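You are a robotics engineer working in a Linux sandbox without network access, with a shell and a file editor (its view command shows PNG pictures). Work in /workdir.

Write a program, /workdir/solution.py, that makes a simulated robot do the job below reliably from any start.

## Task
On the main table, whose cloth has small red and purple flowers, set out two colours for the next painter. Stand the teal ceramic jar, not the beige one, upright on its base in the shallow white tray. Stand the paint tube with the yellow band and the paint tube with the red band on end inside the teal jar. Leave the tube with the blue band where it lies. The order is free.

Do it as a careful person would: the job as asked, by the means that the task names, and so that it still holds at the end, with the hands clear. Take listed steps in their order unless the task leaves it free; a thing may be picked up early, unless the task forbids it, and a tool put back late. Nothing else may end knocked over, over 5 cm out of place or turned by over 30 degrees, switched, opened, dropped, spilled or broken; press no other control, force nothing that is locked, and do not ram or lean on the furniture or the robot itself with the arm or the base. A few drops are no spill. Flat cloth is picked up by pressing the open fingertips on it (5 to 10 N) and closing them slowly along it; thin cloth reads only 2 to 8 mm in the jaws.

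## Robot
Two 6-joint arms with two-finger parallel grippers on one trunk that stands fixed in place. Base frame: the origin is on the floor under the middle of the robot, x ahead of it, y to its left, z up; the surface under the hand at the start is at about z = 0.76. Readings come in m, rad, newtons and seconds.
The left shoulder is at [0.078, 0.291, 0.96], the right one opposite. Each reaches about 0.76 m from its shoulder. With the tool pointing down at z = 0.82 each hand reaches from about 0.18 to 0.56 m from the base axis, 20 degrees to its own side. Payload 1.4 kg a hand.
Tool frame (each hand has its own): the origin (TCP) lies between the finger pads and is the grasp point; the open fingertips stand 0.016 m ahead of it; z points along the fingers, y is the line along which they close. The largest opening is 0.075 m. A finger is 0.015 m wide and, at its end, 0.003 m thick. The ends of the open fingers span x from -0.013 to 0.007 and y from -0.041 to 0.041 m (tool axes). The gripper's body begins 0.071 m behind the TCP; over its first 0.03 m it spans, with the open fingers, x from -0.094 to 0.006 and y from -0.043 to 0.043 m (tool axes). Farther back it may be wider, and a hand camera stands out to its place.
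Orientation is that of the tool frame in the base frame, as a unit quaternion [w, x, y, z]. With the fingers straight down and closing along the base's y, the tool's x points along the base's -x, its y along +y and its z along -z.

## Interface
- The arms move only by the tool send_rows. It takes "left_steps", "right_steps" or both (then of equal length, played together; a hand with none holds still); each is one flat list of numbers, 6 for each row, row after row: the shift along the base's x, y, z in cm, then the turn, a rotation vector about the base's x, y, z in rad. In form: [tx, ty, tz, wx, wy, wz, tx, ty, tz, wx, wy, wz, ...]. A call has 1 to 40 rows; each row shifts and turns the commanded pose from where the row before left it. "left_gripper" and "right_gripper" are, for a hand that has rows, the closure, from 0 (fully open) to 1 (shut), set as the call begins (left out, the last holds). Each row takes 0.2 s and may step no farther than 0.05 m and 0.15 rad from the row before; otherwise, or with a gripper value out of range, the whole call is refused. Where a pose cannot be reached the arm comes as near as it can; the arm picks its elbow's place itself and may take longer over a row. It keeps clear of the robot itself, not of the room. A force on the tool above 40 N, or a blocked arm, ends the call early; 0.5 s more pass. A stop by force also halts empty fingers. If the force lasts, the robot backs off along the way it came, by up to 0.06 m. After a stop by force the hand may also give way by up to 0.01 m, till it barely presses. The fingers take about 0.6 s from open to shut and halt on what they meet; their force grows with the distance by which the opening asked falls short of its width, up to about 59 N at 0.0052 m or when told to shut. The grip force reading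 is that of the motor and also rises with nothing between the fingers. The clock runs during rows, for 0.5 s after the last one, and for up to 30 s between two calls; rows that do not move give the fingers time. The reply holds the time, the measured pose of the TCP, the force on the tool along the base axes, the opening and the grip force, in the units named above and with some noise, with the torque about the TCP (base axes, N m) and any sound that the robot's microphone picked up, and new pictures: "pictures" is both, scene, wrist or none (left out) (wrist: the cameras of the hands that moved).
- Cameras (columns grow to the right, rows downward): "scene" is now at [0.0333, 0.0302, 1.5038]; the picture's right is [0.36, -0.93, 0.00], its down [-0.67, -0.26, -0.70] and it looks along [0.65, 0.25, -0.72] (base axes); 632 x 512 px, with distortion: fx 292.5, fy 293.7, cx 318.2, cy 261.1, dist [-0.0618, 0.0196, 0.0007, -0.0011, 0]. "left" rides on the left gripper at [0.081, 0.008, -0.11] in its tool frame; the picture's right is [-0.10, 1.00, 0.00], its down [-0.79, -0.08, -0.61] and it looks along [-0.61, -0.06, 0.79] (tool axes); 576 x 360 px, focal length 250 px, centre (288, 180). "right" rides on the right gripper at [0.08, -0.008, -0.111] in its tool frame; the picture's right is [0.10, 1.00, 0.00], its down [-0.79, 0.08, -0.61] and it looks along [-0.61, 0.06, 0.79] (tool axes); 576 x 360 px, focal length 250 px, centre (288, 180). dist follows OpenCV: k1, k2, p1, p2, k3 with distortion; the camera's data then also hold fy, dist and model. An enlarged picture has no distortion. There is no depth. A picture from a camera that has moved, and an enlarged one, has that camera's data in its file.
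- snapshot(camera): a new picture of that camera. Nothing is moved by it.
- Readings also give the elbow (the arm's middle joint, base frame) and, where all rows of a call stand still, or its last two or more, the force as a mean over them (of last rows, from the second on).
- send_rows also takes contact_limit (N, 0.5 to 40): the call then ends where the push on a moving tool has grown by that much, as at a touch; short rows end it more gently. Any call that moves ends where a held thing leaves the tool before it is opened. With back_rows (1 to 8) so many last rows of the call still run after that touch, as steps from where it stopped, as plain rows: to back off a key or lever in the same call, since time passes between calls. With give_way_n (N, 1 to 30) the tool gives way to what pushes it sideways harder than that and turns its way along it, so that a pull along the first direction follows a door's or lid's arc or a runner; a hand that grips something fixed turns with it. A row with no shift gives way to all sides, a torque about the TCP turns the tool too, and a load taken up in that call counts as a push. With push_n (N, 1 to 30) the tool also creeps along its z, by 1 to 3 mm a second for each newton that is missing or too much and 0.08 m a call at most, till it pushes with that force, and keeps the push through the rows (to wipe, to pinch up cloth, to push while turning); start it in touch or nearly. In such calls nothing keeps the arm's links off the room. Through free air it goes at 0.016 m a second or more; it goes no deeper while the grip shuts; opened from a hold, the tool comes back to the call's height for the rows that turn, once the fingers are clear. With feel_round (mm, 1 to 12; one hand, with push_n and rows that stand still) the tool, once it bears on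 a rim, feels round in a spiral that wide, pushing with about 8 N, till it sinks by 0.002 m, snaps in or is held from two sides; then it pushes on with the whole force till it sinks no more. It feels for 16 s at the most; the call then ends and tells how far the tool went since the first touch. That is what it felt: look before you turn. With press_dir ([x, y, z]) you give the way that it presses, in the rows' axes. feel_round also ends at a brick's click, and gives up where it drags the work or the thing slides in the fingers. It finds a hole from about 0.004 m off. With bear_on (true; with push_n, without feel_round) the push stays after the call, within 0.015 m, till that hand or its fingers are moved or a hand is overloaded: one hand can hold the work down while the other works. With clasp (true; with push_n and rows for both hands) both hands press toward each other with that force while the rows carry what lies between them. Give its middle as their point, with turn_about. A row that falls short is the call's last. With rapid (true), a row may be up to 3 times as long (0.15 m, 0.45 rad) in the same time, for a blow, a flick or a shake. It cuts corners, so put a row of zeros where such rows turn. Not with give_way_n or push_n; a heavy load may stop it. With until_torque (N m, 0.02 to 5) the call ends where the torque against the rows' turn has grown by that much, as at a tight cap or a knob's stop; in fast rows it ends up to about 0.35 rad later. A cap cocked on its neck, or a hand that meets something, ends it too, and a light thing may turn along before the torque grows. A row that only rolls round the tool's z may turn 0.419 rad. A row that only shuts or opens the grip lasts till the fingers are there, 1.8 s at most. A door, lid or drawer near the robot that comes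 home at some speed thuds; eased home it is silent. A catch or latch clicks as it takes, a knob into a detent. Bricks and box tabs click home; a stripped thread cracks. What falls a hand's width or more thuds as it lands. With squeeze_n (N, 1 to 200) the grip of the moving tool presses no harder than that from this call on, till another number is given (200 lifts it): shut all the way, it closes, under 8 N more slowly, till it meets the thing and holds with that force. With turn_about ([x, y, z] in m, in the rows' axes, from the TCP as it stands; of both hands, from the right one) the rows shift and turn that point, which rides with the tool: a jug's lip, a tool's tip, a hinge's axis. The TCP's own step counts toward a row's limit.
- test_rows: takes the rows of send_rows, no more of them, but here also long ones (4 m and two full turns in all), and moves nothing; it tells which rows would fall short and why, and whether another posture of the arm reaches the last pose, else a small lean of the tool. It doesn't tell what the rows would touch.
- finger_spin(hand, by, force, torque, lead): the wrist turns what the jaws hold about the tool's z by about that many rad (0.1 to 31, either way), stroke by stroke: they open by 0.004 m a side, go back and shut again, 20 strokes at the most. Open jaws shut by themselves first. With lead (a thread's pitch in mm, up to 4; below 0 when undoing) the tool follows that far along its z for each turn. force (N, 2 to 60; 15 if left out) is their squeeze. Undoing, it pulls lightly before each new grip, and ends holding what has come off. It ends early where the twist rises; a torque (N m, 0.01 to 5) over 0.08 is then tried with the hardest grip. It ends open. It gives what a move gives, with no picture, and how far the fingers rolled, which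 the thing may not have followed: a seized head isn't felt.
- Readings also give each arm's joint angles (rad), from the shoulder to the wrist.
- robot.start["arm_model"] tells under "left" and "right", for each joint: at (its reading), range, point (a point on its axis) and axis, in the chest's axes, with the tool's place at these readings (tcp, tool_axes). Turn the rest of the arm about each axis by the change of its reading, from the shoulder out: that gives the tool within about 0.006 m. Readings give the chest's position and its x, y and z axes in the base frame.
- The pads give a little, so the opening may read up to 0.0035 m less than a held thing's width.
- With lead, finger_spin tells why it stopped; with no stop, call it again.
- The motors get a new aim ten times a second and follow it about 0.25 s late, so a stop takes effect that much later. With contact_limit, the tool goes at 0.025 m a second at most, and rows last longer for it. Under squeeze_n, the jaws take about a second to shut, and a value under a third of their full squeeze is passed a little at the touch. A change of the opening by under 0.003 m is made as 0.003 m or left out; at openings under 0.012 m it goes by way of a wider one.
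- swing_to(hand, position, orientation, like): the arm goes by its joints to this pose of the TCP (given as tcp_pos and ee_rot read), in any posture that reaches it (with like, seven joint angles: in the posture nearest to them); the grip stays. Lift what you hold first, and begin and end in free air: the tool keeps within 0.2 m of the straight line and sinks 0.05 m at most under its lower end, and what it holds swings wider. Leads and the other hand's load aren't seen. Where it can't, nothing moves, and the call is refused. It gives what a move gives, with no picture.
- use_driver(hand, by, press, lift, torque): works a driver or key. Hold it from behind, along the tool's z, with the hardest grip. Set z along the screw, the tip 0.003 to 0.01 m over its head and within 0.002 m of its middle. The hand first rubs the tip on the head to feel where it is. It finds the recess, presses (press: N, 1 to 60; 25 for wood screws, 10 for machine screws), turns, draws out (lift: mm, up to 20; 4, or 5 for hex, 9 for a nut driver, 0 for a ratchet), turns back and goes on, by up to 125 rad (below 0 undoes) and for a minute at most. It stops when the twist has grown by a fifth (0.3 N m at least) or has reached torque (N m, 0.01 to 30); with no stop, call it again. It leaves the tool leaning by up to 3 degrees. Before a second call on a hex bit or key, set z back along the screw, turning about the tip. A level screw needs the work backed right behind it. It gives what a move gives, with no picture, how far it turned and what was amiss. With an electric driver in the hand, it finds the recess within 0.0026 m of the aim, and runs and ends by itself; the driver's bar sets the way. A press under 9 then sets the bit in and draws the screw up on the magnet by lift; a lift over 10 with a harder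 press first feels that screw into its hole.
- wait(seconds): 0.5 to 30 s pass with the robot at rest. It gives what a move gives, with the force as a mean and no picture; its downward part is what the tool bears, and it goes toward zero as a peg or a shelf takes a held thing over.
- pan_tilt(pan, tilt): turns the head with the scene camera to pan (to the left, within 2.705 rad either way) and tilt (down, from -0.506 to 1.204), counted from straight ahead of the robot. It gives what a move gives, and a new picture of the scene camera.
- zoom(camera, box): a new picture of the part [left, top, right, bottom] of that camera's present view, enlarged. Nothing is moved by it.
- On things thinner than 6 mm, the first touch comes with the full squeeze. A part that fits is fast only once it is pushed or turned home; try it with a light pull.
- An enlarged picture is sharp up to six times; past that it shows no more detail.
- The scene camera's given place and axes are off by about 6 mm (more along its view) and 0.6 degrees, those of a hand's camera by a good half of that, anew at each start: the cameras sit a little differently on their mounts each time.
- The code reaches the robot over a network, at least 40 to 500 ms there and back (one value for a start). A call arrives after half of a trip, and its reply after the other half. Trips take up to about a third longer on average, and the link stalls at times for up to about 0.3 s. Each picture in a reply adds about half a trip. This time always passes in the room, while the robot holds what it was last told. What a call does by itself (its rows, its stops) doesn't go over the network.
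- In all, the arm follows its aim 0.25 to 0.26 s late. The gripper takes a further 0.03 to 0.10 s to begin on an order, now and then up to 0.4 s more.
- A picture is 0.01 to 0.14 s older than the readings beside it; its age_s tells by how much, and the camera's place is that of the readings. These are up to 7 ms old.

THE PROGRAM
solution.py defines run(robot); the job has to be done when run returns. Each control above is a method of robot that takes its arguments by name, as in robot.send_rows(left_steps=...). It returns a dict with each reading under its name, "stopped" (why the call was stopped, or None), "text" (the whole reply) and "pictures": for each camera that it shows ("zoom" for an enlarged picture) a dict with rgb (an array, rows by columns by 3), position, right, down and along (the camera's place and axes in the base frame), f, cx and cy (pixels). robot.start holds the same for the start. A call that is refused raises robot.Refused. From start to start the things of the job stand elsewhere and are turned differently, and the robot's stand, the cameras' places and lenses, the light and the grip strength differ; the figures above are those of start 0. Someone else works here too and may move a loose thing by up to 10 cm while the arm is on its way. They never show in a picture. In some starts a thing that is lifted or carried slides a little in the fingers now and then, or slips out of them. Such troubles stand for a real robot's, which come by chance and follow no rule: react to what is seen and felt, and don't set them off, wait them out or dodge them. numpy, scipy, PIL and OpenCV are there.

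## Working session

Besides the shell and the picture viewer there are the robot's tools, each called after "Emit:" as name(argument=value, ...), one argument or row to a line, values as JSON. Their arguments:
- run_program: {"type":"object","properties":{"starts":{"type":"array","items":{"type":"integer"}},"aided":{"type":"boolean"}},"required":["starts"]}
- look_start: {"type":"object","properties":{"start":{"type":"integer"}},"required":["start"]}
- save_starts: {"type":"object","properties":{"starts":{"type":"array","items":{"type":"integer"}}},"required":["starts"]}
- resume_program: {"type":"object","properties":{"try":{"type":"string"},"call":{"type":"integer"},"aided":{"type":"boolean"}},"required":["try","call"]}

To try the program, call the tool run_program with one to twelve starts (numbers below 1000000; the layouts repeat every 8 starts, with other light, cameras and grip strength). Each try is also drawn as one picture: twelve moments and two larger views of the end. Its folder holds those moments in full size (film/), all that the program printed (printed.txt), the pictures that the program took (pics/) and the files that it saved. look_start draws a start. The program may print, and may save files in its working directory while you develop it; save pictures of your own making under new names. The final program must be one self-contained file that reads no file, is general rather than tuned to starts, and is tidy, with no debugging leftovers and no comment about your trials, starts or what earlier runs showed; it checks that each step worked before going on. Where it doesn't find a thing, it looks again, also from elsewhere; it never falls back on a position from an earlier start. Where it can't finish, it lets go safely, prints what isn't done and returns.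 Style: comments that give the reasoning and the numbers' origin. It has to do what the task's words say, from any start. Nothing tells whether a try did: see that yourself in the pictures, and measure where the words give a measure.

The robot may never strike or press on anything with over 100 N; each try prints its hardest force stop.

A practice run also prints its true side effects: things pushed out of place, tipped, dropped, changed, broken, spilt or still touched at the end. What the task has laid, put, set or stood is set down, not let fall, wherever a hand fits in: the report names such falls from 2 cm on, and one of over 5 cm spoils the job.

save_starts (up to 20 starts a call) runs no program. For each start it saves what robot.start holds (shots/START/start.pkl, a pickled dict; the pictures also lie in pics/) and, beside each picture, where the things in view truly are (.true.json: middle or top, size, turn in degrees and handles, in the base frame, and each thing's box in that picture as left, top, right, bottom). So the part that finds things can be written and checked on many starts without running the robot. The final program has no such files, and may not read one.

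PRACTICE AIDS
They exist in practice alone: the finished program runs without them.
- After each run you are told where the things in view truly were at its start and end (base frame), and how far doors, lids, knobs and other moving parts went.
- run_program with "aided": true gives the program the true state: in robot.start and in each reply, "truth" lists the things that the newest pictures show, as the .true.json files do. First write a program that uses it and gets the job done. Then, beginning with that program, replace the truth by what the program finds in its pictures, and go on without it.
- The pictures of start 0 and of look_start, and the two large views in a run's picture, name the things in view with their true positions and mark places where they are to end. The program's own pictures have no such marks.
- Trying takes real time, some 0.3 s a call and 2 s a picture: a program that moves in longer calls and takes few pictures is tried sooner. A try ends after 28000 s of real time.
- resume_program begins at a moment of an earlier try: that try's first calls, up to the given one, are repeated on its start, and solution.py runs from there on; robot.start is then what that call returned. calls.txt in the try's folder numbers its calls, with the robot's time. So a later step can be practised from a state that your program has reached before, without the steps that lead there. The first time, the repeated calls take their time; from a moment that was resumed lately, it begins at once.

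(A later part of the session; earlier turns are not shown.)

```bash
cd /workdir && cat src/c_things.py
```

```text
# ---------------------------------------------------------------- the things

def along_outline(corners, count):
    """Points spread evenly along a closed outline."""
    closed = np.vstack([corners, corners[:1]])
    run = np.r_[0, np.cumsum(norm(np.diff(closed, axis=0), axis=1))]
    at = np.linspace(0, run[-1], count, endpoint=False)
    return np.stack([np.interp(at, run, c) for c in closed.T], 1)


def silhouette(points, pixels, count):
    hull = cv2.convexHull(pixels.astype(np.float32), returnPoints=False).ravel()
    return along_outline(points[hull], count)


class Thing:
    """A rigid shape with a pose, which is fitted to the colour edges in pictures."""

    SEARCH = 0.008    # how far off a first guess of the pose may be
    pose = None
    quality = 0.0     # the share of the outline in view at which an edge was found

    def outlines(self, view):
        """Yields (cue, closed outline in the thing's frame, which of its points to use)."""
        raise NotImplementedError

    def edges(self, view, reach):
        """Looks across the outline, up to reach metres each way, for the cue's edge."""
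        reach = int(np.clip(reach / view.pixel_size(self.pose.p), 2, 60))
        steps = np.arange(-reach - 4, reach + 5)
        for cue, points, use in self.outlines(view):
            pixels = view.project(self.pose(points))
            ahead = np.roll(pixels, -1, 0) - np.roll(pixels, 1, 0)
            outward = np.c_[ahead[:, 1], -ahead[:, 0]] / (norm(ahead, axis=1)[:, None] + 1e-9)
            outward *= np.sign(cv2.contourArea(pixels.astype(np.float32), oriented=True))
            lines = pixels[:, None] + steps[:, None] * outward[:, None]
            use = use & view.shows(pixels, 5)
            profile = view.sample(cue, lines)
            # The fall of the cue over four pixels; of two edges the nearer is preferred.
            fall = profile[:, :-4] - profile[:, 4:] + profile[:, 1:-3] - profile[:, 3:-1]
            fall *= view.shows(lines[:, 4:]) * (1 - 0.4 * (steps[2:-2] / (reach + 2)) ** 2)
            row, k = np.arange(len(fall)), fall[:, 1:-1].argmax(1) + 1
            offset = steps[k + 2] + vertex(fall[row, k - 1], fall[row, k], fall[row, k + 1])
            found = pixels + offset[:, None] * outward
            # An edge against something black may be a finger in front: it counts less.
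            weight = np.where(view.sample("black", found + 4 * outward) > 0.35, 0.35, 1.0)
            hit = use & (fall[row, k] > 0.2)
            yield points[hit], found[hit], outward[hit], weight[hit], use.sum()

    def fit(self, views, slack, search=0.008):
        """Fits the pose to edges that lie up to `search` metres from where it has them.

        slack: how far it may be expected to shift and turn, along and about the base axes.
        """
        start, slack = self.pose, np.array(slack, float) + 1e-9
        x = np.zeros(6)

        def gaps(pose):
            return np.concatenate([((view.project(pose(points)) - found) * outward).sum(1)
                                   * view.pixel_size(start.p)
                                   for view, points, found, outward, _, _ in edges])

        def misfit(x):
            # Cauchy's loss, so that false and hidden edges have little say.
            gap = gaps(start.plus(x * slack)) / (0.25 * reach)
            return np.r_[weight * np.sign(gap) * np.sqrt(np.log1p(gap ** 2)), 0.5 * x]

        self.quality = 0.0
        for reach in np.geomspace(search, 0.0015, 5):
            edges = [(view,) + e for view in views for e in self.edges(view, reach)]
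            if sum(len(e[1]) for e in edges) < 12:
                self.pose = start
                return 0.0
            weight = np.concatenate([e[4] for e in edges])
            x = least_squares(misfit, x, method="lm", max_nfev=100).x
            self.pose = start.plus(x * slack)
        self.quality = (np.abs(gaps(self.pose)) < 0.0012).sum() / sum(e[5] for e in edges)
        return self.quality


ON_TABLE = (0.03, 0.03, 0, 0, 0, 0.5)      # slack of a thing that rests on a level top


class Jar(Thing):
    """The teal jar; origin under the middle of its base, z along its axis.

    The sizes are measured in enlarged pictures.
    """

    HEIGHT, TOP, FOOT, WALL, FLOOR = 0.131, 0.043, 0.0355, 0.003, 0.004
    WEIGHT = 4.0      # N, by how far it makes the arm sag
    SEARCH = 0.02
    name = "teal jar"

    def corners(self):
        return np.vstack([ring(self.FOOT, 0.001), ring(self.TOP, self.HEIGHT)])

    def outlines(self, view):
        corners = self.corners()
        yield "glaze", silhouette(corners, view.project(self.pose(corners)), 120), np.ones(120, bool)
        # Seen from above, the near rim parts the dark inside from the paler outside.
        eye, rim = self.pose.inv()(view.pose.p), ring(self.TOP - 0.0015, self.HEIGHT, 60)
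        if eye[2] - self.HEIGHT > 0.3 * norm(eye[:2]):
            yield "glaze", rim, rim[:, :2] @ unit(eye[:2]) > 0.4 * self.TOP

    def radius(self, height):
        return np.interp(height, (0, self.HEIGHT), (self.FOOT, self.TOP))

    def surface(self):
        return np.vstack([ring(self.radius(z), z) for z in np.linspace(0, self.HEIGHT, 24)])

    def middle(self):
        return self.pose(UP * self.HEIGHT / 2)

    def guesses(self, view):
        for pixel, area in view.blobs("teal", 0.45):
            spot = view.at_height(pixel, TABLE + self.HEIGHT / 2)
            if 0.3 < area * view.pixel_size(spot) ** 2 / (2 * self.TOP * self.HEIGHT) < 2:
                yield Pose(spot - UP * self.HEIGHT / 2)


class Tube(Thing):
    """A paint tube; origin in the middle of its crimped end, x to the cap, y along the crimp.

    The sizes are measured in enlarged pictures. The body is round at the shoulder and
    flattens evenly into the crimp.
    """

    LENGTH, SHOULDER, BAND, CAP = 0.104, 0.084, (0.043, 0.0663), (0.0895, 0.102)
    RADIUS, CAP_RADIUS, CRIMP = 0.011, 0.007, (0.017, 0.001)
    REST, SLOPE = 0.005, deg(4)      # lying, it rests on its shoulder and its crimp

    def __init__(self, colour):
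        self.colour, self.name = colour, colour + " tube"

    def section(self, s, angles=np.linspace(0, 2 * np.pi, 48, endpoint=False)):
        wide, thick = (np.interp(s, (0.004, self.SHOULDER), (c, self.RADIUS)) for c in self.CRIMP)
        return np.c_[np.full(len(angles), s), wide * np.cos(angles), thick * np.sin(angles)]

    def cap(self):
        return np.vstack([ring(self.CAP_RADIUS, s, 16)[:, [2, 0, 1]] for s in self.CAP])

    def corners(self):
        return np.vstack([self.section(0), self.section(self.SHOULDER), self.cap()])

    def surface(self):
        return np.vstack([self.section(s)[::3] for s in np.linspace(0, self.SHOULDER, 18)]
                         + [self.cap()])

    def middle(self):
        return self.pose([np.mean(self.BAND), 0, 0])

    def outlines(self, view):
        near, far = (self.section(s) for s in self.BAND)
        normal = np.cross(np.roll(near + far, -1, 0) - np.roll(near + far, 1, 0), far - near)
        facing = ((self.pose.inv()(view.pose.p) - near) * normal).sum(1) > 0
        if 8 < facing.sum() < len(facing):
            first = np.flatnonzero(facing & ~np.roll(facing, 1))[0]
            arc = (first + np.arange(facing.sum())) % len(facing)
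            yield (self.colour, along_outline(np.vstack([near[arc], far[arc[::-1]]]), 60),
                   np.ones(60, bool))
        # The cap has a clear edge only where it stands out past the body.
        cap = silhouette(self.cap(), view.project(self.pose(self.cap())), 36)
        body = view.project(self.pose(self.corners()[:96])).astype(np.float32)
        body = cv2.convexHull(body)
        yield "black", cap, np.array([cv2.pointPolygonTest(body, tuple(p), True) < -2
                                      for p in view.project(self.pose(cap))])

    def lying(self, spot, yaw):
        """The pose of a tube that lies with its band at spot, the cap towards yaw."""
        R = turn(UP * yaw) @ turn([0, -self.SLOPE, 0])
        return Pose([*(spot - R[:, 0] * np.mean(self.BAND))[:2], TABLE + self.REST], R)

    def guesses(self, view):
        # Points on the upper side: the band, the white label on both sides of it, the cap.
        top = np.linspace(0.25, 0.75, 5) * np.pi
        band = np.vstack([self.section(s, top) for s in (0.047, 0.055, 0.062)])
        label = np.vstack([self.section(s, top) for s in (0.012, 0.03, 0.072, 0.078)])
        cap = np.c_[np.linspace(0.093, 0.101, 5), np.zeros(5), np.zeros(5)]
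        # Glare splits the band at a high level, flowers join it at a low one: try both.
        for pixel, area in [b for level in (0.28, 0.48) for b in view.blobs(self.colour, level)]:
            spot = view.at_height(pixel, TABLE + 0.013)
            if 0.25 < area * view.pixel_size(spot) ** 2 / 0.025 ** 2 < 1.5:
                poses = [self.lying(spot, yaw) for yaw in deg(np.arange(0, 360, 5))]
                black, white, colour = (
                    view.sample(cue, view.project([p(points) for p in poses])).clip(0, most).mean(1)
                    for cue, points, most in (("black", cap, 0.6), ("white", label, 0.9),
                                              (self.colour, band, 0.5)))
                best = np.argmax(black + white + colour)
                if black[best] > 0.3 and white[best] > 0.55 and colour[best] > 0.3:
                    yield poses[best]


class Tray(Thing):
    """The white tray; origin under its middle, x along its length.

    White on white, it is known by its rim: a thin bright line above shaded walls.
    The sizes are those of that line, measured in enlarged pictures.
    """

    HALF, HEIGHT, FLOOR = np.array([0.0981, 0.0681]), 0.025, 0.003
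    INSIDE = np.array([0.09, 0.06])      # half the floor's length and width
    name = "white tray"

    def corners(self):
        x, y = self.HALF + 0.002
        return np.array(list(itertools.product((-x, x), (-y, y), (0, self.HEIGHT))))

    def surface(self):
        rim = along_outline(self.corners()[[1, 3, 7, 5]], 140)
        return np.vstack([rim - UP * drop for drop in (0, 0.008, 0.016)])

    def middle(self):
        return self.pose(UP * self.HEIGHT / 2)

    def rim(self, count):
        """Points on the straight parts of the rim, and the outward direction at each."""
        points, outward = [], []
        for axis, sign in itertools.product((0, 1), (-1, 1)):
            side = np.full((count, 3), self.HEIGHT)
            side[:, axis] = sign * self.HALF[axis]
            side[:, 1 - axis] = np.linspace(-1, 1, count) * (self.HALF[1 - axis] - 0.015)
            points.append(side)
            outward.append(np.tile(sign * np.eye(3)[axis], (count, 1)))
        return np.vstack(points), np.vstack(outward)

    def edges(self, view, reach):
        points, outward = self.rim(25)
        step = 0.0005
        offsets = np.arange(-round(reach / step) - 7, round(reach / step) + 8) * step
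        lines = view.project(self.pose(points[:, None] + offsets[:, None] * outward[:, None]))
        profile = view.sample("white", lines)
        ridge = profile[:, 6:-6] - np.maximum(profile[:, :-12], profile[:, 12:])
        row, k = np.arange(len(ridge)), ridge[:, 1:-1].argmax(1) + 1
        found = lines[row, k + 6]
        across = view.project(self.pose(points + 0.001 * np.cross(UP, outward)))
        across -= view.project(self.pose(points))
        normal = np.c_[across[:, 1], -across[:, 0]] / (norm(across, axis=1)[:, None] + 1e-9)
        use = view.shows(found, 5)
        hit = use & (ridge[row, k] > 0.03)
        yield points[hit], found[hit], normal[hit], np.ones(hit.sum()), use.sum()

    def seen_scale(self, view):
        """The tray's size as view shows it, over its true size; None if a side is hidden."""
        points, found = next(self.edges(view, 0.005))[:2]
        found = self.pose.inv()(view.at_height(found, TABLE + self.HEIGHT))
        sides = [sign * found[points[:, axis] == sign * self.HALF[axis], axis]
                 for axis, sign in itertools.product((0, 1), (-1, 1))]
        if min(map(len, sides)) < 8:
            return None
        return sum(map(np.median, sides)) / (2 * self.HALF.sum())

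    def guesses(self, view):
        """The best places for a rectangle of thin bright lines with a plain inside."""
        grey = Cloth.from_above(view, view.cue("white"), TABLE + self.HEIGHT)
        ridge = cv2.morphologyEx(grey, cv2.MORPH_TOPHAT, np.ones((7, 7), np.uint8))
        ink = cv2.morphologyEx(grey, cv2.MORPH_BLACKHAT, np.ones((15, 15), np.uint8))
        ridge, ink = (cv2.resize(np.minimum(a / 0.12, 1), None, fx=0.25, fy=0.25,
                                 interpolation=cv2.INTER_AREA) for a in (ridge, ink))
        points = self.rim(60)[0]
        inside = np.array(list(itertools.product(*(np.arange(0.025 - h, h - 0.025, 0.003)
                                                   for h in self.HALF), [0])))
        found = []
        for yaw in deg(np.arange(0, 180, 3)):
            score = 0
            for image, where, sign in ((ridge, points, 1), (ink, inside, -1)):
                kernel = np.zeros((65, 65), np.float32)      # cells of 4 mm
                cells = np.rint(where @ turn(UP * yaw).T / 0.004).astype(int) + 32
                kernel[cells[:, 0], cells[:, 1]] = 1
                score = score + sign * cv2.filter2D(image, -1, kernel / kernel.sum())
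            _, best, _, cell = cv2.minMaxLoc(score)
            spot = Cloth.CELLS @ [4 * cell[0] + 1.5, 4 * cell[1] + 1.5, 1]
            found.append((best, Pose([spot[0], spot[1], TABLE], turn(UP * yaw))))
        for _, pose in sorted(found, key=lambda f: -f[0])[:3]:
            yield pose
```

```bash
cd /workdir && cat src/d_arm.py
```

```text
# ---------------------------------------------------------------- the arms

OPEN = 0.075
TIP = np.array([0.001, 0, 0.016])         # middle of the fingers' ends, in the tool frame
TIP_CORNER = np.array([0.007, 0, 0.016])  # their corner on the camera's side


def finger_points(opening):
    """The fingers' edges in the tool frame, as enlarged side views show them.

    A finger is a wedge: straight on the camera's side, sloping at 45 degrees on the
    other, and a quarter of its length thick.
    """
    back = np.linspace(0, 0.075, 16)      # distance from the tip
    points = [np.c_[0.007 - across * (0.012 + back),
                    sign * (opening / 2 + outer * (0.0025 + 0.25 * back)), TIP[2] - back]
              for across in np.linspace(0, 1, 5) for outer in (0, 1) for sign in (-1, 1)]
    return np.vstack(points)


def body_points():
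    """The gripper's body, the wrist and the camera, in the tool frame."""
    boxes = (((-0.094, -0.045, -0.1), (0.006, 0.045, -0.06)),
             ((-0.125, -0.035, -0.2), (0.02, 0.035, -0.14)),
             ((0.0, -0.015, -0.125), (0.07, 0.015, -0.11)),
             ((0.066, -0.02, -0.125), (0.095, 0.02, -0.097)))
    return np.vstack([list(itertools.product(*np.linspace(a, b, 5).T)) for a, b in boxes])


BODY = body_points()


class Arm:
    """One arm: its kinematics, and what is known of how far its readings are off."""

    JOINTS = [0, 1, 3, 4, 5, 6]     # the third of the seven readings is a dummy
    ELBOW = 2
    STIFFNESS = np.array([80, 80, 80, 10, 10, 10])     # N m a radian, by the sag under a load

    def __init__(self, start, side):
        self.side, self.sign = side, 1 if side == "left" else -1
        model = start["arm_model"][side]
        chest = Pose(start["chest position"], np.transpose(start["chest axes"]))
        self.zero = np.array(model["at"])[self.JOINTS]
        self.low, self.high = np.array(model["range"])[self.JOINTS].T
        # The forearm has a crook: the arm is straight where the elbow reads 0.24. Near
        # that, a millimetre of reach swings the joints about and the hand jumps.
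        self.low[self.ELBOW] = 0.4
        self.axes = np.array([unit(chest.R @ model["axis"][j]) for j in self.JOINTS])
        self.points = chest(model["point"])[self.JOINTS]
        self.home = chest @ Pose(model["tcp"],
                                 Rotation.from_matrix(np.transpose(model["tool_axes"])).as_matrix())
        self.sightings = []          # (joint angles, true pose minus reading)
        self.read(start)
        self.command = self.reading
        self.mount = self.reading.inv() @ View(start["pictures"][side]).pose
        self.load = None             # the thing in the fingers ...
        self.hold = None             # ... and its pose in the tool frame

    def read(self, reply):
        w, x, y, z = reply[self.side + "_ee_rot"]
        self.reading = Pose(reply[self.side + "_tcp_pos"],
                            Rotation.from_quat([x, y, z, w]).as_matrix())
        self.q = np.array(reply[self.side + "_joint angles"])[self.JOINTS]
        self.width = reply[self.side + "_width"]
        self.grip_force = reply[self.side + "_finger_force"]

    def forward(self, q):
        """The tool's pose at joint angles q, and its Jacobian."""
        link, axes, points = Pose(), [], []
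        for axis, point, angle in zip(self.axes, self.points, q - self.zero):
            axes.append(link.R @ axis)
            points.append(link(point))
            R = turn(axis * angle)
            link = link @ Pose(point - R @ point, R)
        tool = link @ self.home
        return tool, np.c_[np.cross(axes, tool.p - np.array(points)), axes].T

    def inverse(self, pose, q=None):
        """The joint angles that come nearest to a pose, and how far short they fall."""
        if q is None:
            swing = (self.azimuth(pose.p) - self.azimuth(self.home.p)) * self.axes[0, 2]
            q = np.array([self.zero[0] + swing, 0.7, 1.4, 0.4, 1.57, 0.0])
        weight = np.array([1, 1, 1, 0.2, 0.2, 0.2])      # a radian counts as 0.2 m
        for _ in range(60):
            tool, J = self.forward(q)
            miss, J = pose.minus(tool) * weight, J * weight[:, None]
            if norm(miss) < 1e-4:
                break
            step = J.T @ np.linalg.solve(J @ J.T + (2e-5 + 0.02 * norm(miss)) * np.eye(6), miss)
            q = np.clip(q + step * min(1, 0.5 / np.abs(step).max()),
                        self.low + 0.01, self.high - 0.01)
        return q, norm(miss)

    def azimuth(self, point):
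        return bearing(point - self.points[0])

    def distance(self, point):
        return norm((point - self.points[0])[:2])

    def reaches(self, pose, bend=0.6):
        """Whether the true pose can be taken, with enough bend of the elbow to correct it."""
        q, short = self.inverse(self.as_read(pose))
        return (short < 5e-4 and q[self.ELBOW] > bend
                and min((q - self.low).min(), (self.high - q).min()) > 0.06)

    def error_causes(self, q):
        """What each cause of error does to the tool's pose at q, at its usual size."""
        tool, J = self.forward(q)
        zero, one = np.zeros((3, 3)), np.eye(3)
        return np.hstack([
            J * [0.008, 0.008, 0.008, 0.012, 0.012, 0.012],         # joints' zeros
            J * J[2] * 0.03,                                        # sag, with gravity's lever
            np.vstack([tool.R, zero]) * 0.004, np.vstack([zero, tool.R]) * 0.05,   # the hand's seat
            np.vstack([one, zero]) * 0.01,                          # the map's shift ...
            np.r_[np.cross(UP, tool.p), UP][:, None] * 0.01])       # ... and turn

    def error(self, q):
        """True pose minus reading at q: a Gaussian process over all the sightings."""
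        if not self.sightings:
            return np.zeros(6)
        angles = np.array([s[0] for s in self.sightings] + [q])
        causes = np.vstack([self.error_causes(a) for a in angles])
        # What the causes leave over: 1.5 mm and 0.3 degrees, alike within half a radian.
        rest = np.diag(np.repeat([0.0015, 0.005], 3) ** 2)
        alike = np.exp(-((angles[:, None] - angles) ** 2).sum(2) / 0.5)
        cover = causes @ causes.T + np.kron(alike, rest)
        # The joints' play has changed since the older sightings: the last one counts most.
        noise = np.kron(np.diag([0.5] * (len(self.sightings) - 1) + [0.01]), rest)
        seen = np.concatenate([s[1] for s in self.sightings])
        return cover[-6:, :-6] @ np.linalg.solve(cover[:-6, :-6] + noise, seen)

    def sighted(self, camera, reading, q):
        """Takes note of where the hand's camera truly was at a reading."""
        error = (camera @ self.mount.inv()).minus(reading)
        # Sightings from nearly the same posture are replaced; the newest ten suffice.
        self.sightings = [s for s in self.sightings if norm(s[0] - q) > 0.15][-9:] + [(q, error)]

    def tool(self):
        """The tool's true pose."""
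        return self.reading.plus(self.error(self.q))

    def as_read(self, pose):
        """What the readings will say when the tool truly has this pose."""
        return pose.plus(-self.error(self.inverse(pose)[0]))

    def opening(self, width):
        """The order that opens the fingers so far."""
        return {self.side + "_gripper": float(np.clip(1 - width / OPEN, 0, 1))}

    def aims(self):
        """The joint angles of the commanded pose."""
        return self.inverse(self.command, self.q)[0]

    def points_at_risk(self):
        """The hand and what it holds, in the tool frame."""
        load = [self.hold(self.load.surface()[::3])] if self.load else []
        return np.vstack([finger_points(self.width)[::2], BODY, *load])

    def take(self, thing):
        """Notes that the fingers hold a thing, which is where it was last seen."""
        self.load, self.hold = thing, self.tool().inv() @ thing.pose

    def fit_mount(self, views):
        """Shifts the camera's given mount so that the open fingertips lie where it sees them."""
        # The fingers stand still in the pictures; only they are dark in all of them.
        grey = np.max([view.rgb.max(2) for view in views], 0)
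        view, rays = copy.copy(views[0]), []
        view.pose = self.mount
        for sign in (-1, 1):
            x, y = view.project([0, sign * OPEN / 2, TIP[2]]).astype(int) - 30
            crop = cv2.resize(grey[y:y + 90, x:x + 60], None, fx=4, fy=4,
                              interpolation=cv2.INTER_CUBIC)
            dark, light = np.percentile(crop, (8, 80))
            _, labels, stats, _ = cv2.connectedComponentsWithStats(
                (crop < 0.6 * dark + 0.4 * light).astype(np.uint8))
            rows, columns = np.nonzero(labels == 1 + np.argmax(stats[1:, cv2.CC_STAT_AREA]))
            rays.append(view.rays([x + (columns[rows < rows.min() + 8].mean() - 1.5) / 4,
                                   y + (rows.min() - 2) / 4]))
        # The tips' middles are the opening and a finger's thickness apart: that gives the range.
        far = np.linalg.lstsq(np.c_[-rays[0], rays[1]], [0, OPEN + 0.004, 0], rcond=None)[0]
        seen = self.mount.p + (far[0] * rays[0] + far[1] * rays[1]) / 2
        # The camera sees the tips' corners; blur takes 1.5 mm off them.
        shift = TIP_CORNER - [0.0005, 0, 0.0015] - seen
        print("  mount", self.side, np.round(shift * 1000, 1))
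        if norm(shift) < 0.025:       # five times the usual error: beyond it, a false sighting
            self.mount = self.mount.moved(shift)


class Body:
    """The robot's controls, in true poses: moves, grips and located pictures."""

    def __init__(self, robot, things):
        self.robot, self.things = robot, things
        self.arms = [Arm(robot.start, side) for side in HANDS]
        self.overview = View(robot.start["pictures"]["scene"])
        self.scene_error = np.zeros(6)
        self.cloth = None

    def note(self, reply):
        for arm in self.arms:
            arm.read(reply)
        return reply

    def play(self, paths, **options):
        """Sends the arms' commands through lists of poses. Returns why it stopped, if it did."""
        length = max(map(len, paths.values()))
        rows = {arm: [] for arm in paths}
        for k in range(length):
            poses = {arm: path[min(k, len(path) - 1)] for arm, path in paths.items()}
            steps = {arm: pose.minus(arm.command) for arm, pose in poses.items()}
            # A row may step 0.05 m and 0.15 rad at the most.
            parts = 1 + int(max(max(norm(s[:3]) / 0.048, norm(s[3:]) / 0.145)
                                for s in steps.values()))
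            for arm in paths:
                rows[arm] += [steps[arm] * [100, 100, 100, 1, 1, 1] / parts] * parts
                arm.command = poses[arm]
        for first in range(0, len(rows[arm]), 40):
            steps = {arm.side + "_steps": np.ravel(rows[arm][first:first + 40]).tolist()
                     for arm in paths}
            reply = self.note(self.robot.send_rows(**steps, **options))
            if reply["stopped"] or "out of reach" in reply["text"]:
                for arm in paths:
                    arm.command = arm.reading
                print("  stopped", reply["stopped"] or "out of reach")
                return reply["stopped"] or "out of reach"
        return None

    def move(self, paths, **options):
        stopped = self.play(paths, **options)
        if stopped:
            raise Retry(f"a move ended early ({stopped})")

    def clearance(self, points, but=()):
        """The least distance from points to the things that lie or stand on the table."""
        but = [*but, *(arm.load for arm in self.arms)]
        others = [t.pose(t.surface()) for t in self.things if t.pose is not None and t not in but]
        if not others:
            return 0.1
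        return min(cKDTree(np.vstack(others)).query(points, distance_upper_bound=0.1)[0].min(), 0.1)

    def route(self, arm, goal, step):
        """Rows that turn the joints evenly, in an arc as high as the things ask for.

        A straight line, instead, may run a joint into its end.
        """
        start, end = arm.aims(), arm.inverse(arm.as_read(goal))[0]
        midway, hand = (start + end) / 2, arm.points_at_risk()

        def poses(shares):
            return [arm.forward(start + (end - start) * k + 4 * k * (1 - k) * bulge)[0]
                    for k in shares]

        for lift in (0, 0.04, 0.08, 0.14):
            bulge = arm.inverse(arm.forward(midway)[0].moved(UP * lift), midway)[0] - midway
            fine = poses(np.linspace(0, 1, 21))
            swept = [pose.plus(arm.error(midway))(hand) for pose in fine[::2]]
            gaps = [min(self.clearance(points), points[:, 2].min() - TABLE) for points in swept]
            # The hand trails its command by a centimetre or two.
            if min(gaps) > min(0.035, 0.9 * gaps[0], 0.9 * gaps[-1]):
                break
        print("  route", arm.side, lift, np.round([gaps[0], min(gaps), gaps[-1]], 3))
        rate = np.array([b.minus(a) for a, b in zip(fine, fine[1:])]) * 20
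        # A row of `step` metres may turn by 3.5 times as many radians. The cosine starts and
        # ends the move gently, and needs pi / 2 times the rows.
        rows = max(norm(rate[:, :3], axis=1).max(), norm(rate[:, 3:], axis=1).max() / 3.5) / step
        return poses((1 - np.cos(np.linspace(0, np.pi, int(rows * np.pi / 2) + 3)[1:])) / 2)

    def travel(self, goals, **options):
        """A long move through the air, of one arm or both; slower with a load."""
        self.move({arm: self.route(arm, goal, 0.025 if arm.load else 0.038)
                   for arm, goal in goals.items()}, **options)

    def line(self, arm, goal, step=0.012):
        """A straight move. The joints' aims keep their lead, which carries the load."""
        lead = arm.aims() - arm.q
        change = arm.as_read(goal).minus(arm.reading)
        rows = int(max(norm(change[:3]), norm(change[3:]) / 4) / step) + 1
        path, start, q = [], arm.forward(arm.q)[0], arm.q
        for k in range(1, rows + 1):
            q = arm.inverse(start.plus(change * k / rows), q)[0]
            path.append(arm.forward(np.clip(q + lead, arm.low, arm.high))[0])
        self.move({arm: path})

    def settle(self, arm, goal, within=0.002, step=0.012, tries=5):
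        """A straight move, repeated till the joints' friction leaves it close enough."""
        for attempt in range(tries):
            miss = goal.minus(arm.tool())
            if norm(miss[:3]) < within and norm(miss[3:]) < deg(2.5):
                break
            # Later corrections are damped: a sticking joint breaks loose with a jump.
            self.line(arm, arm.tool().plus(miss * (0.7 if attempt else 1)), step)
        return norm(goal.p - arm.tool().p)

    def rise(self, arm, height, step=0.012):
        """Lifts till the hand has truly risen: friction swallows up to 3 cm of a move."""
        goal = arm.tool().moved(UP * (height + 0.006))
        for _ in range(8):       # at full stretch the hand can rise only if it draws back, too
            if arm.inverse(arm.as_read(goal))[0][arm.ELBOW] < 0.8:
                goal = goal.moved(-0.005 * heading(arm.azimuth(goal.p)))
        for _ in range(5):
            if goal.p[2] - arm.tool().p[2] < 0.012:
                return
            self.line(arm, goal, step)
        raise Retry("the hand does not rise")

    def bear(self, arm, weight):
        """Winds the soft joints up to carry a weight, or unwinds them, with the hand at rest."""
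        aims, lead = arm.aims(), arm.forward(arm.q)[1][2] * weight / arm.STIFFNESS
        self.move({arm: [arm.forward(np.clip(aims + lead * k, arm.low, arm.high))[0]
                         for k in np.linspace(0.2, 1, 5)]})

    def grip(self, arm, opening, squeeze=200):
        """Sets the fingers' opening, standing still while they move (0.6 s, gently 1 s)."""
        self.play({arm: [arm.command] * (4 if squeeze == 200 else 6)}, squeeze_n=squeeze,
                  **arm.opening(opening))

    def turn_head(self, pan, tilt):
        reply = self.note(self.robot.pan_tilt(pan=pan, tilt=tilt))
        self.overview = self.scene_view(reply["pictures"]["scene"])

    def scene_view(self, picture):
        view = View(picture)
        view.pose = view.pose.plus(self.scene_error)
        return view

    def enlarge(self, camera, whole, point, half):
        """An enlarged picture of the part within half metres of a point."""
        width, height = whole.size
        x = np.clip(half / whole.pixel_size(point), width / 12, width / 2 - 1)
        y = x * height / width
        u, v = np.clip(whole.project(point), (x, y), (width - x, height - y))
        box = [int(u - x), int(v - y), int(u + x), int(v + y)]
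        return self.robot.zoom(camera=camera, box=box)["pictures"]["zoom"]

    def scene(self, point, half):
        return self.scene_view(self.enlarge("scene", self.overview, point, half))

    def hand_view(self, arm):
        """A picture from a hand's camera, located by the cloth where enough of it shows."""
        view = View(self.robot.snapshot(camera=arm.side)["pictures"][arm.side])
        view.pose = arm.tool() @ arm.mount
        view.matches = self.cloth.locate(view)
        if view.matches:
            arm.sighted(view.pose, arm.reading, arm.q)
        return view

    def hand_closeup(self, arm, whole, point, half):
        view = View(self.enlarge(arm.side, whole, point, half))
        view.pose = whole.pose
        return view
```

```bash
cd /workdir && cat src/e_job.py src/z_dev.py
```

```text
# ---------------------------------------------------------------- the job

SQUEEZE = 11      # N on a tube: its foil gives from about 20 N on, and it weighs 0.6 N
STEPS = 16        # the job takes three steps; the others are for setbacks


class Job(Body):

    def __init__(self, robot):
        self.jar, self.tray = Jar(), Tray()
        self.tubes = [Tube("yellow"), Tube("red")]
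        super().__init__(robot, [self.jar, self.tray, *self.tubes, Tube("blue")])
        self.put_in = set()        # the tubes that have been let go inside the jar
        self.taken = np.zeros((0, 3))      # points of what stands in the jar, in its frame

    # ------------------------------------------------------------ looking

    def park(self, *arms):
        """Beside the robot and high, the hands hide nothing of the table from the head."""
        goals = {arm: Pose([0.25, 0.47 * arm.sign, 1.0], tool_axes(0.7 * arm.sign, 0.25))
                 for arm in arms or self.arms}
        for arm, goal in goals.items():
            if norm(goal.p - arm.tool().p) > 0.05:
                self.travel({arm: goal})

    def table_views(self):
        """Four enlarged pictures, of about 1 mm a pixel, cover all that the arms reach."""
        return [self.scene(np.array([x, y, TABLE]), 0.31)
                for x, y in ((0.75, 0.17), (0.75, -0.25), (0.38, 0.17), (0.38, -0.22))]

    def in_tray(self, point, margin=0.0):
        """Whether a point lies over the tray's floor, by a margin."""
        return self.tray.pose is not None and np.all(
            np.abs(self.tray.pose.inv()(point)[:2]) < Tray.INSIDE - margin)

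    def search(self, thing, views):
        """Finds a thing that rests on the table or in the tray; its pose is None if it is not."""
        last, found = thing.pose, [(0.0, None)]
        for view in views:
            if last is not None and view.shows(view.project(last.p), 40):
                thing.pose = last
                found.append((thing.fit([view], ON_TABLE), thing.pose))
        if max(f[0] for f in found) < 0.6:
            for view in views:
                for thing.pose in thing.guesses(view):
                    if view.shows(view.project(thing.middle())):
                        if thing is not self.tray and self.in_tray(thing.middle()):
                            thing.pose = thing.pose.moved(UP * Tray.FLOOR)
                        found.append((thing.fit([view], ON_TABLE, thing.SEARCH), thing.pose))
        thing.quality, thing.pose = max(found, key=lambda f: f[0])
        if thing.quality < 0.42:
            thing.pose = None
        return thing.pose is not None

    def survey(self, views):
        """Finds all the things, and maps the cloth between them."""
        for thing in [self.tray, *(t for t in self.things if t is not self.tray)]:
            self.search(thing, views)
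        self.cloth = Cloth(views)
        for thing in self.things:
            if thing.pose is not None:
                self.cloth.cut_out(views[0], thing.pose(thing.corners()))
        print("  survey", *[f"{t.name[:3]} {(1000*t.middle()).round()} {np.degrees(bearing(t.pose.R[:,0])):.0f} {t.quality:.2f};" for t in self.things if t.pose is not None])

    def calibrate(self):
        """Maps the cloth, and finds by it the errors of the cameras' mounts and of the arms."""
        self.park()
        self.turn_head(0.0, 0.9)
        views = self.table_views()
        self.survey(views)
        shots = []
        looks = {arm: [View(self.robot.start["pictures"][arm.side])] for arm in self.arms}
        for x, y, z, azimuth, tilt in ((0.36, 0.17, 0.97, -0.3, 0.0), (0.45, 0.13, 0.97, -0.2, 0.55)):
            self.travel({arm: Pose([x, y * arm.sign, z], tool_axes(azimuth * arm.sign, tilt))
                         for arm in self.arms}, left_gripper=0.0, right_gripper=0.0)
            self.note(self.robot.wait(seconds=0.5))
            for arm in self.arms:
                view = self.hand_view(arm)
                looks[arm].append(view)
                if view.matches:
                    shots.append((arm, arm.reading, arm.q, view))
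        for arm in self.arms:
            arm.fit_mount(looks[arm])
            arm.sightings = []

        # Seen from a head that leans other than it is said to, the map is skewed, and the
        # hands' pictures do not quite fit it. The lean that makes them fit is the true one.
        eye, starts = self.overview.pose.p, [shot[3].pose for shot in shots]

        def misfit(x):
            gaps = [x[:2] / 0.02]
            for (*_, view), start, step in zip(shots, starts, x[2:].reshape(-1, 6)):
                view.pose = start.plus(step)
                rays = (view.matches[0] - eye) @ turn([x[0], x[1], 0]).T
                points = eye + rays * (TABLE - eye[2]) / rays[:, 2:]
                gaps.append((view.project(points) - view.matches[1]).ravel())
            return np.concatenate(gaps)

        x = least_squares(misfit, np.zeros(2 + 6 * len(shots)), loss="cauchy", f_scale=0.5,
                          x_scale=0.002).x
        misfit(x)
        self.correct_scene(views, [0, 0, 0, x[0], x[1], 0])
        # The head's height sets the map's scale; the tray's known size gives it.
        scale = 1.0
        if self.search(self.tray, views):
            best = min(views, key=lambda v: norm(v.project(self.tray.middle()) - np.divide(v.size, 2)))
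            scale = np.clip(self.tray.seen_scale(best) or 1.0, 0.97, 1.03)
        below = np.array([eye[0], eye[1], TABLE])
        self.correct_scene(views, [*((eye - below) * (1 / scale - 1)), 0, 0, 0])
        for arm, reading, q, view in shots:
            arm.sighted(Pose(below + (view.pose.p - below) / scale, view.pose.R), reading, q)
        self.survey(views)
        print("  scene", np.degrees(x[:2]).round(2), round(scale, 4), len(shots))

    def correct_scene(self, views, step):
        self.scene_error += step
        for view in views + [self.overview]:
            view.pose = view.pose.plus(np.array(step))

    def look_from_hands(self, thing):
        """Looks for a thing that the head does not see, with the hands' cameras."""
        for arm in self.arms:
            for x, y, azimuth in ((0.36, 0.15, -0.3), (0.45, 0.38, -0.3), (0.5, 0.02, 0.1)):
                self.travel({arm: Pose([x, y * arm.sign, 0.99], tool_axes(azimuth * arm.sign, 0.2))})
                if self.search(thing, [self.hand_view(arm)]):
                    self.park(arm)
                    return True
            self.park(arm)
        return False

    def nearest_arm(self, *things):
        return min(self.arms, key=lambda arm: max(arm.distance(t.pose.p) for t in things))

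    def look_into_jar(self):
        """Returns the tubes whose bands show in the jar, and notes the room that they take."""
        jar, arm = self.jar, self.nearest_arm(self.jar)
        mouth = jar.pose(UP * Jar.HEIGHT)
        azimuth = arm.azimuth(mouth)
        # The camera looks past the fingers, so only a hand rolled aside lets it look down.
        R = tool_axes(azimuth, deg(30), deg(15) * arm.sign) @ turn(UP * deg(90) * arm.sign)
        eye = mouth + UP * 0.19 - 0.03 * heading(azimuth)
        self.travel({arm: Pose(eye - R @ arm.mount.p, R)}, **arm.opening(OPEN))
        view = self.hand_closeup(arm, self.hand_view(arm), mouth, 0.09)
        print("  peek", jar.fit([view], ON_TABLE))
        inside = np.zeros(view.size[::-1], np.uint8)
        rim = view.project(jar.pose(ring(Jar.TOP - 0.005, Jar.HEIGHT)))
        cv2.fillConvexPoly(inside, rim.astype(np.int32), 1)
        seen = set()
        for tube in self.tubes:
            area = ((view.cue(tube.colour) > 0.2) & (inside > 0)).sum() * view.pixel_size(jar.middle()) ** 2
            print("  in jar", tube.colour, area * 1e6)
            if area > 15e-6:
                seen.add(tube)
        return seen

    # ------------------------------------------------------------ the jar

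    def rim_grip(self, arm):
        """The pose that pinches the jar's wall at one side, and its depth under the rim.

        The jar is wider than the fingers open, so one finger goes into it. The farther off
        it stands, the flatter the hand has to lie. The fingers' straight edges then dip under
        the rim along a chord, which has to be short enough for the inner one to fit the curve.
        """
        mouth, offset = self.jar.pose(UP * Jar.HEIGHT), Jar.TOP - 0.004
        lean = aligning(UP, self.jar.pose.R[:, 2])
        azimuth = arm.azimuth(mouth) + arm.sign * np.arcsin(offset / arm.distance(mouth))
        ahead = heading(azimuth)
        for tilt in deg(np.arange(40, 76)):
            # Best centred on the wall's widest place; at full stretch the tips only just get there.
            past, before = (np.interp(tilt, deg([40, 52, 62, 75]), ends) for ends in
                            ([0.011, 0.017, 0.017, 0.002], [0.014, 0.021, 0.021, 0.03]))
            depth = (past + before) / np.tan(tilt)
            corner = arm.sign * offset * np.cross(UP, ahead) + past * ahead - UP * depth
            R = lean @ tool_axes(azimuth, tilt)
            grip = Pose(mouth + lean @ corner - R @ TIP_CORNER, R)
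            if arm.reaches(grip, 0.8 if tilt < deg(64) else 0.62):
                print("  tilt", np.degrees(tilt).round(), depth.round(4))
                return grip, depth
        return None, None

    def steer_by_jar(self, arm):
        """Takes the hand's true place from the jar: a flat hand's camera sees no cloth."""
        view, jar = self.hand_view(arm), self.jar
        known = jar.pose
        quality = jar.fit([view], (0.02, 0.02, 0.01, 0, 0, 0), 0.02)
        shift, jar.pose = known.p - jar.pose.p, known
        print("  jar seen", round(quality, 2), np.round(1000 * shift, 1), bool(view.matches), arm.q[2])
        if quality < 0.5 or norm(shift) > 0.03:
            raise Retry("the jar is not where it was")
        arm.sighted(view.pose.moved(shift), arm.reading, arm.q)

    def pick_jar(self, arm):
        grip, depth = self.rim_grip(arm)
        if grip is None:
            raise Retry("the jar is out of reach")
        back = -heading(arm.azimuth(grip.p))
        self.travel({arm: grip.moved(UP * 0.06 + back * 0.1)}, **arm.opening(0.045))
        for above, within in ((0.028, 0.012), (0.014, 0.005)):
            self.steer_by_jar(arm)
            grip, depth = self.rim_grip(arm)
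            if grip is None:
                raise Retry("the jar is out of reach")
            self.settle(arm, grip.moved(UP * (depth + above)), within)
        for _ in range(3):
            self.steer_by_jar(arm)
            miss = grip.p - arm.tool().p
            print("  miss", (1000 * miss).round(1))
            if norm(miss) < 0.007 and miss[2] > -0.003:
                break
            self.settle(arm, grip, 0.003, step=0.006, tries=3)
        self.grip(arm, 0)
        print("  width", arm.width, arm.grip_force)
        if not 0.002 < arm.width < 0.02:
            raise Retry("the fingers missed the jar's wall")
        arm.take(self.jar)
        self.bear(arm, Jar.WEIGHT)

    def see_held_jar(self, arm):
        """The hand's camera tells how the jar hangs in the fingers, the head's where both are."""
        jar, view = self.jar, self.hand_view(arm)
        jar.pose = before = arm.tool() @ arm.hold
        if jar.fit([view], (0.005, 0.005, 0.005, 0.1, 0.1, 0), 0.014) > 0.5:
            arm.take(jar)
        print("  held", round(jar.quality, 2), (1000 * jar.pose.minus(before)).round(), arm.width)
        jar.pose = before = arm.tool() @ arm.hold
        scene = self.scene(jar.pose.p, 0.19)
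        if jar.fit([scene], (0.02, 0.02, 0.001, 0.03, 0.03, 0), 0.02) > 0.5:
            arm.sighted(jar.pose @ arm.hold.inv() @ arm.mount, arm.reading, arm.q)
        print("  head", round(jar.quality, 2), (1000 * jar.pose.minus(before)).round(), jar.pose.p, jar.pose.R[:, 2])
        return scene

    def jar_goal(self, arm, spot):
        """The tool's pose at which the held jar stands upright at a spot."""
        now = arm.tool() @ arm.hold
        swing = turn(UP * (arm.azimuth(spot) - arm.azimuth(now.p)))
        return Pose(spot, swing @ aligning(now.R[:, 2], UP) @ now.R) @ arm.hold.inv()

    def set_jar_down(self, arm, spot):
        goal = self.jar_goal(arm, spot)
        self.settle(arm, goal.moved(UP * 0.012), 0.005, step=0.008, tries=3)
        self.line(arm, goal, 0.004)
        # As the joints unwind the hand sinks, till the jar's whole weight is on its base.
        self.bear(arm, -Jar.WEIGHT)
        print("  down", (1000 * arm.tool().minus(goal)).round())
        self.jar.pose, arm.load = arm.tool() @ arm.hold, None
        self.grip(arm, 0.03)
        self.rise(arm, 0.06)

    def move_jar(self):
        tray, arm = self.tray, self.nearest_arm(self.jar, self.tray)
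        self.pick_jar(arm)
        # The base has to clear the tray's rim, though the arm droops by 2 cm on its way.
        height = Tray.HEIGHT + 0.03
        self.rise(arm, height)
        self.see_held_jar(arm)
        self.rise(arm, TABLE + height - self.jar.pose.p[2])
        for _ in range(3):
            self.settle(arm, self.jar_goal(arm, tray.pose(UP * height)), 0.008, 0.015, tries=3)
            known = tray.pose
            if not self.search(tray, [self.see_held_jar(arm)]):
                tray.pose = known
                if not self.search(tray, self.table_views()):
                    raise Retry("the tray is not where it was")
            print("  tray", tray.quality, tray.pose.p)
            if norm(tray.pose.p - known.p) < 0.02:
                break
        self.set_jar_down(arm, tray.pose(UP * Tray.FLOOR))

    # ------------------------------------------------------------ the tubes

    @staticmethod
    def tube_grip(tube, tilt, side, reverse, opening):
        """The pose that takes a lying tube by its round part, between band and shoulder.

        The fingers go as deep as leaves their lowest corner 3 mm above the tube's underside.
        None, if they then do not get past its axis.
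        """
        R = tool_axes(bearing(-tube.pose.R[:, 0]) + np.pi * reverse, tilt, side)
        drop = -((finger_points(opening) - [0, 0, TIP[2]]) @ R[2]).min()
        bite = (0.0075 - drop) / -R[2, 2]
        return Pose(tube.pose([0.073, 0, 0]) - R @ [0, 0, TIP[2] - bite], R) if bite > 0 else None

    def choose_tube_grip(self, arm, tube, reverse):
        """The plainest grip that is in reach and clear of other things, and its clearance."""
        best = (0.0, None)
        angles = itertools.product(np.arange(-12, 45, 4), np.arange(-18, 19, 6))
        for tilt, side in deg(sorted(angles, key=lambda a: abs(a[0] - 14) + 2.5 * abs(a[1]))):
            for opening in (0.044, 0.034):
                style = (tilt, side, reverse, opening)
                grip = self.tube_grip(tube, *style)
                if grip is None:
                    continue
                if not (arm.reaches(grip, 0.75) and arm.reaches(grip.moved(UP * 0.07), 0.5)):
                    break
                gap = self.clearance(grip(np.vstack([finger_points(opening), BODY])), [tube])
                if gap > 0.005:
                    return gap, style
                best = max(best, (gap, style), key=lambda b: b[0])
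        return best

    def pick_tube(self, arm, tube, style):
        print("  style", arm.side, np.degrees(style[:2]).round(), style[2:])
        self.travel({arm: self.tube_grip(tube, *style).moved(UP * 0.07)}, **arm.opening(style[3]))
        for height in (0.026, 0.0, 0.0):
            before, whole = tube.middle(), self.hand_view(arm)
            quality = tube.fit([self.hand_closeup(arm, whole, before, 0.07)], ON_TABLE)
            print("  tube seen", round(quality, 2), np.round(1000 * (tube.middle() - before), 1), bool(whole.matches))
            if quality < 0.35:
                raise Retry(f"the {tube.name} is not where it was")
            print("  miss", self.settle(arm, self.tube_grip(tube, *style).moved(UP * height), 0.0025, step=0.008))
        self.grip(arm, 0, SQUEEZE)
        print("  width", arm.width, arm.grip_force)
        if not 0.014 < arm.width < 0.03:
            raise Retry(f"the fingers missed the {tube.name}")
        arm.take(tube)
        arm.hold.p[1] -= arm.hold([0.07, 0, 0])[1]      # closing has drawn it to the middle
        self.rise(arm, 0.06)

    def see_held_tube(self, holder, looker):
        """Fits the tube in the air, to the head's picture and that of a hand's camera."""
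        tube, whole = holder.load, self.hand_view(looker)
        tube.pose = before = holder.tool() @ holder.hold
        views = [self.scene(tube.middle(), 0.08),
                 self.hand_closeup(looker, whole, tube.middle(), 0.09)]
        tube.fit(views, (0.01, 0.01, 0.01, 0.15, 0.15, 0.15), 0.014)
        change = tube.pose.minus(before)
        print("  in air", round(tube.quality, 2), np.round(1000 * change[:3], 1), np.round(np.degrees(change[3:]), 1), bool(whole.matches), holder.width)
        if tube.quality < 0.3:
            raise Retry(f"the {tube.name} is not as it should be in the fingers")
        holder.take(tube)
        return whole, views[0]

    def lay_tube(self, arm, picker):
        """Lays the held tube on the free cloth before the robot, pointing away from picker."""
        tube = arm.load
        spots = [np.array([x, y, 0]) for y in (-0.04, 0.04, -0.12, 0.12) for x in (0.39, 0.43)]
        for swing, spot in itertools.product(deg([0, 30, -30, 60, -60, 90, -90, 135, -135, 180]),
                                             spots):
            lying = tube.lying(spot, picker.azimuth(spot) + np.pi + swing)
            goal = lying @ arm.hold.inv()
            if (arm.reaches(goal) and arm.reaches(goal.moved(UP * 0.06))
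                    and self.clearance(goal(arm.points_at_risk())) > 0.025):
                break
        self.travel({arm: goal.moved(UP * 0.06)})
        self.hand_view(arm)
        self.settle(arm, goal.moved(UP * 0.002), 0.003, step=0.008)
        tube.pose, arm.load = lying, None
        self.grip(arm, 0.04)
        self.rise(arm, 0.07)

    @staticmethod
    def crimp_grip(tube_pose, arm, overlap):
        """The pose that pinches the flat end from behind, with the fingertips so far along.

        Raked by 32 degrees, the hand still reaches the jar when the tube hangs plumb.
        """
        along, wide, rake = tube_pose.R[:, 0], tube_pose.R[:, 1], deg(32)
        wide = wide * np.sign(wide @ (arm.points[0] - tube_pose.p))
        z = along * np.cos(rake) - wide * np.sin(rake)
        x = along * np.sin(rake) + wide * np.cos(rake)
        R = np.c_[x, np.cross(z, x), z]
        return Pose(tube_pose([overlap, 0, 0]) - R @ TIP, R)

    def offer(self, giver, taker):
        """A pose of the giver's tube, flat end up, that suits both arms; None if there is none."""
        for lean, swing, x in itertools.product(deg([35, 25, 45]), (-0.25, 0, -0.5, 0.25), (0.4, 0.37)):
            spot = np.array([x, 0.0, 0.89])
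            away = heading(giver.azimuth(spot) + swing * giver.sign)
            along = -(UP * np.cos(lean) + away * np.sin(lean))
            wide = np.cross(UP, away) * np.sign(giver.hold.R[1, 1])
            pose = Pose(spot - along * 0.07, np.c_[along, wide, np.cross(along, wide)])
            giving, taking = pose @ giver.hold.inv(), self.crimp_grip(pose, taker, 0.02)
            hands = giving(np.vstack([finger_points(0.05), BODY])), taking(taker.points_at_risk())
            if (giver.reaches(giving) and taker.reaches(taking)
                    and cKDTree(hands[0]).query(hands[1])[0].min() > 0.015
                    and hands[0][:, 2].min() > TABLE + 0.03
                    and self.clearance(np.vstack(hands)) > 0.02):
                print("  offer", np.degrees(lean), swing, x)
                return pose
        return None

    def hand_over(self, giver, taker):
        """The other hand takes the tube by its flat end: only so does it reach the jar's floor."""
        tube, offered = giver.load, self.offer(giver, taker)
        if offered is None:
            raise Retry(f"the {tube.name} cannot be handed over as it is held")
        self.travel({giver: offered @ giver.hold.inv()})
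        self.travel({taker: self.crimp_grip(offered, taker, -0.04)}, **taker.opening(0.034))
        for attempt in range(3):
            for overlap in (-0.008, 0.021):
                self.see_held_tube(giver, taker)
                print("  miss", self.settle(taker, self.crimp_grip(tube.pose, taker, overlap), 0.0025, 0.008))
            # On anything under 6 mm thick the squeeze is not limited, so the fingers are
            # asked for 5 mm: a thinner place is then pressed with 11 N at the most.
            self.grip(taker, 0.005, SQUEEZE)
            print("  width", taker.width, taker.grip_force, giver.width)
            if 0.0057 < taker.width < 0.014 and taker.grip_force > 0.5 * SQUEEZE:
                break
            self.grip(taker, 0.034)
            self.line(taker, self.crimp_grip(tube.pose, taker, -0.03))
        else:
            raise Retry(f"the other hand got no hold on the {tube.name}")
        taker.take(tube)
        giver.load = None
        self.grip(giver, 0.05)
        self.line(giver, giver.tool().moved(-0.07 * giver.tool().R[:, 2]), 0.015)
        self.park(giver)

    def hanging(self, arm, offset, height):
        """The tool's pose at which the held tube hangs plumb, so high above the jar's floor."""
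        azimuth = arm.azimuth(self.jar.pose.p)
        R = tool_axes(azimuth, deg(32))
        R = aligning(R @ arm.hold.R[:, 0], -UP) @ R
        cap = self.jar.pose(UP * (Jar.FLOOR + height)) + turn(UP * azimuth) @ [*offset, 0]
        return Pose(cap - R @ arm.hold([Tube.LENGTH, 0, 0]), R)

    def insert(self, arm):
        tube, jar = arm.load, self.jar
        offset = (0.006, 0.012 * (-1 if self.put_in else 1))
        self.see_held_tube(arm, arm)
        self.travel({arm: self.hanging(arm, offset, Jar.HEIGHT + 0.03)})
        for height in (Jar.HEIGHT + 0.008, 0.09, 0.045):
            known = jar.pose
            if height > 0.05:
                views = self.see_held_tube(arm, arm)[:1]
            else:
                views = [self.hand_view(arm)]
            quality = jar.fit(views, ON_TABLE, 0.012)
            print("  jar", round(quality, 2), (1000 * (jar.pose.p - known.p)).round(1))
            if quality < 0.4:
                raise Retry("the jar is not where it was")
            print("  miss", self.settle(arm, self.hanging(arm, offset, height), 0.003, 0.008, tries=3))
        self.hand_view(arm)
        print("  miss", self.settle(arm, self.hanging(arm, offset, 0.005), 0.004, 0.005, tries=2))
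        self.hand_view(arm)
        self.put_in.add(tube)
        tube.pose = arm.load = None
        self.grip(arm, arm.width + 0.007)
        self.rise(arm, 0.08, 0.008)

    def stand_tube(self, tube):
        taker = self.nearest_arm(self.jar)
        giver = self.arms[taker is self.arms[0]]
        grips = [(arm, *self.choose_tube_grip(arm, tube, reverse))
                 for arm, reverse in ((giver, False),)]
        arm, gap, style = grips[0]
        self.pick_tube(arm, tube, style)
        self.hand_over(giver, taker)
        self.insert(taker)

    def work(self):
        self.calibrate()
        self.park(self.arms[1])
        self.move_jar()
        for tube in self.tubes:
            self.park()
            self.survey(self.table_views())
            self.stand_tube(tube)
            self.look_into_jar()
        self.park()
        self.scene(self.jar.middle(), 0.1)


def run(robot):
    Job(robot).work()


_run = run
def run(robot):
    import pickle, traceback, sys, io
    np.set_printoptions(precision=4, suppress=True, linewidth=150)
    log = [("start", {}, robot.start)]
    class Rec:
        start = robot.start; Refused = robot.Refused
        def __getattr__(self, name):
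            def call(**kw):
                r = getattr(robot, name)(**kw); log.append((name, kw, r)); return r
            return call
    out = sys.stdout; buf = io.StringIO()
    class Tee:
        def write(self, s): buf.write(s if s != "\n" else f"   [{len(log)-1}]\n")
        def flush(self): pass
    sys.stdout = Tee()
    try: _run(Rec())
    except Exception as e: print("  ", [f"{f.name}:{f.lineno}" for f in traceback.extract_tb(e.__traceback__)]); print(repr(e))
    sys.stdout = out
    open("out.txt", "w").write(buf.getvalue()); pickle.dump(log, open("log.pkl", "wb"))
    print("\n".join(l for l in buf.getvalue().split("\n") if not l.startswith("  ") )[-700:])
```

```bash
cd /workdir && cat solution.py | head -50; ls runs | tail -8; sed -n 78,92p runs/018_start1/calls.txt | cut -c1-200; cat show.py
```

```text
def run(robot):
    z=[0.0]*6
    def g(side='left',**k):
        r=robot.send_rows(**{side+'_steps':z*k.pop('n',4)},**k); print(k,r['t'],r['left_width'],r['left_finger_force'],r['stopped']); return r
    g(left_gripper=1.0,squeeze_n=10,n=1)
    g(n=1);g(n=1)
    g('right',right_gripper=0.3,squeeze_n=200,n=3)
    g(n=3)
012_start1
013_start1
014_start1
015_start1
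016_start1
017_start1
018_start1
019_start1
78 132.2 s send_rows
79 132.5 s snapshot
80 133.0 s zoom
81 133.4 s zoom
82 135.3 s send_rows
83 136.3 s send_rows
84 137.3 s send_rows
85 138.3 s send_rows
86 139.2 s send_rows
87 143.0 s send_rows
88 144.8 s send_rows
89 146.6 s send_rows
90 152.4 s send_rows
91 152.7 s snapshot
92 153.3 s zoom
import pickle,sys,numpy as np
np.set_printoptions(precision=4,suppress=True,linewidth=190)
L=pickle.load(open(sys.argv[1]+'/log.pkl','rb')); a,b=int(sys.argv[2]),int(sys.argv[3]); side=sys.argv[4] if len(sys.argv)>4 else 'left'
names=sys.argv[5:]
for i,(n,k,r) in enumerate(L):
    if a<=i<=b and side+'_tcp_pos' in r:
        st=np.reshape(k.get(side+'_steps',[0]*6),(-1,6))
        tr=[(t['centre'],t.get('tilt')) for t in r.get('truth',[]) if any(x in t['name'] for x in names) and 'centre' in t and t['centre'][0]<0.9]
        print(i,len(st),(st.sum(0)*[10,10,10,57.3,57.3,57.3]).round(1),np.array(r[side+'_tcp_pos']),r[side+'_force'],r[side+'_width'],r[side+'_finger_force'],np.array(r[side+'_joint angles'])[[0,1,3,4,5,6]],tr or '',(r.get('stopped') or '')[:60])
```

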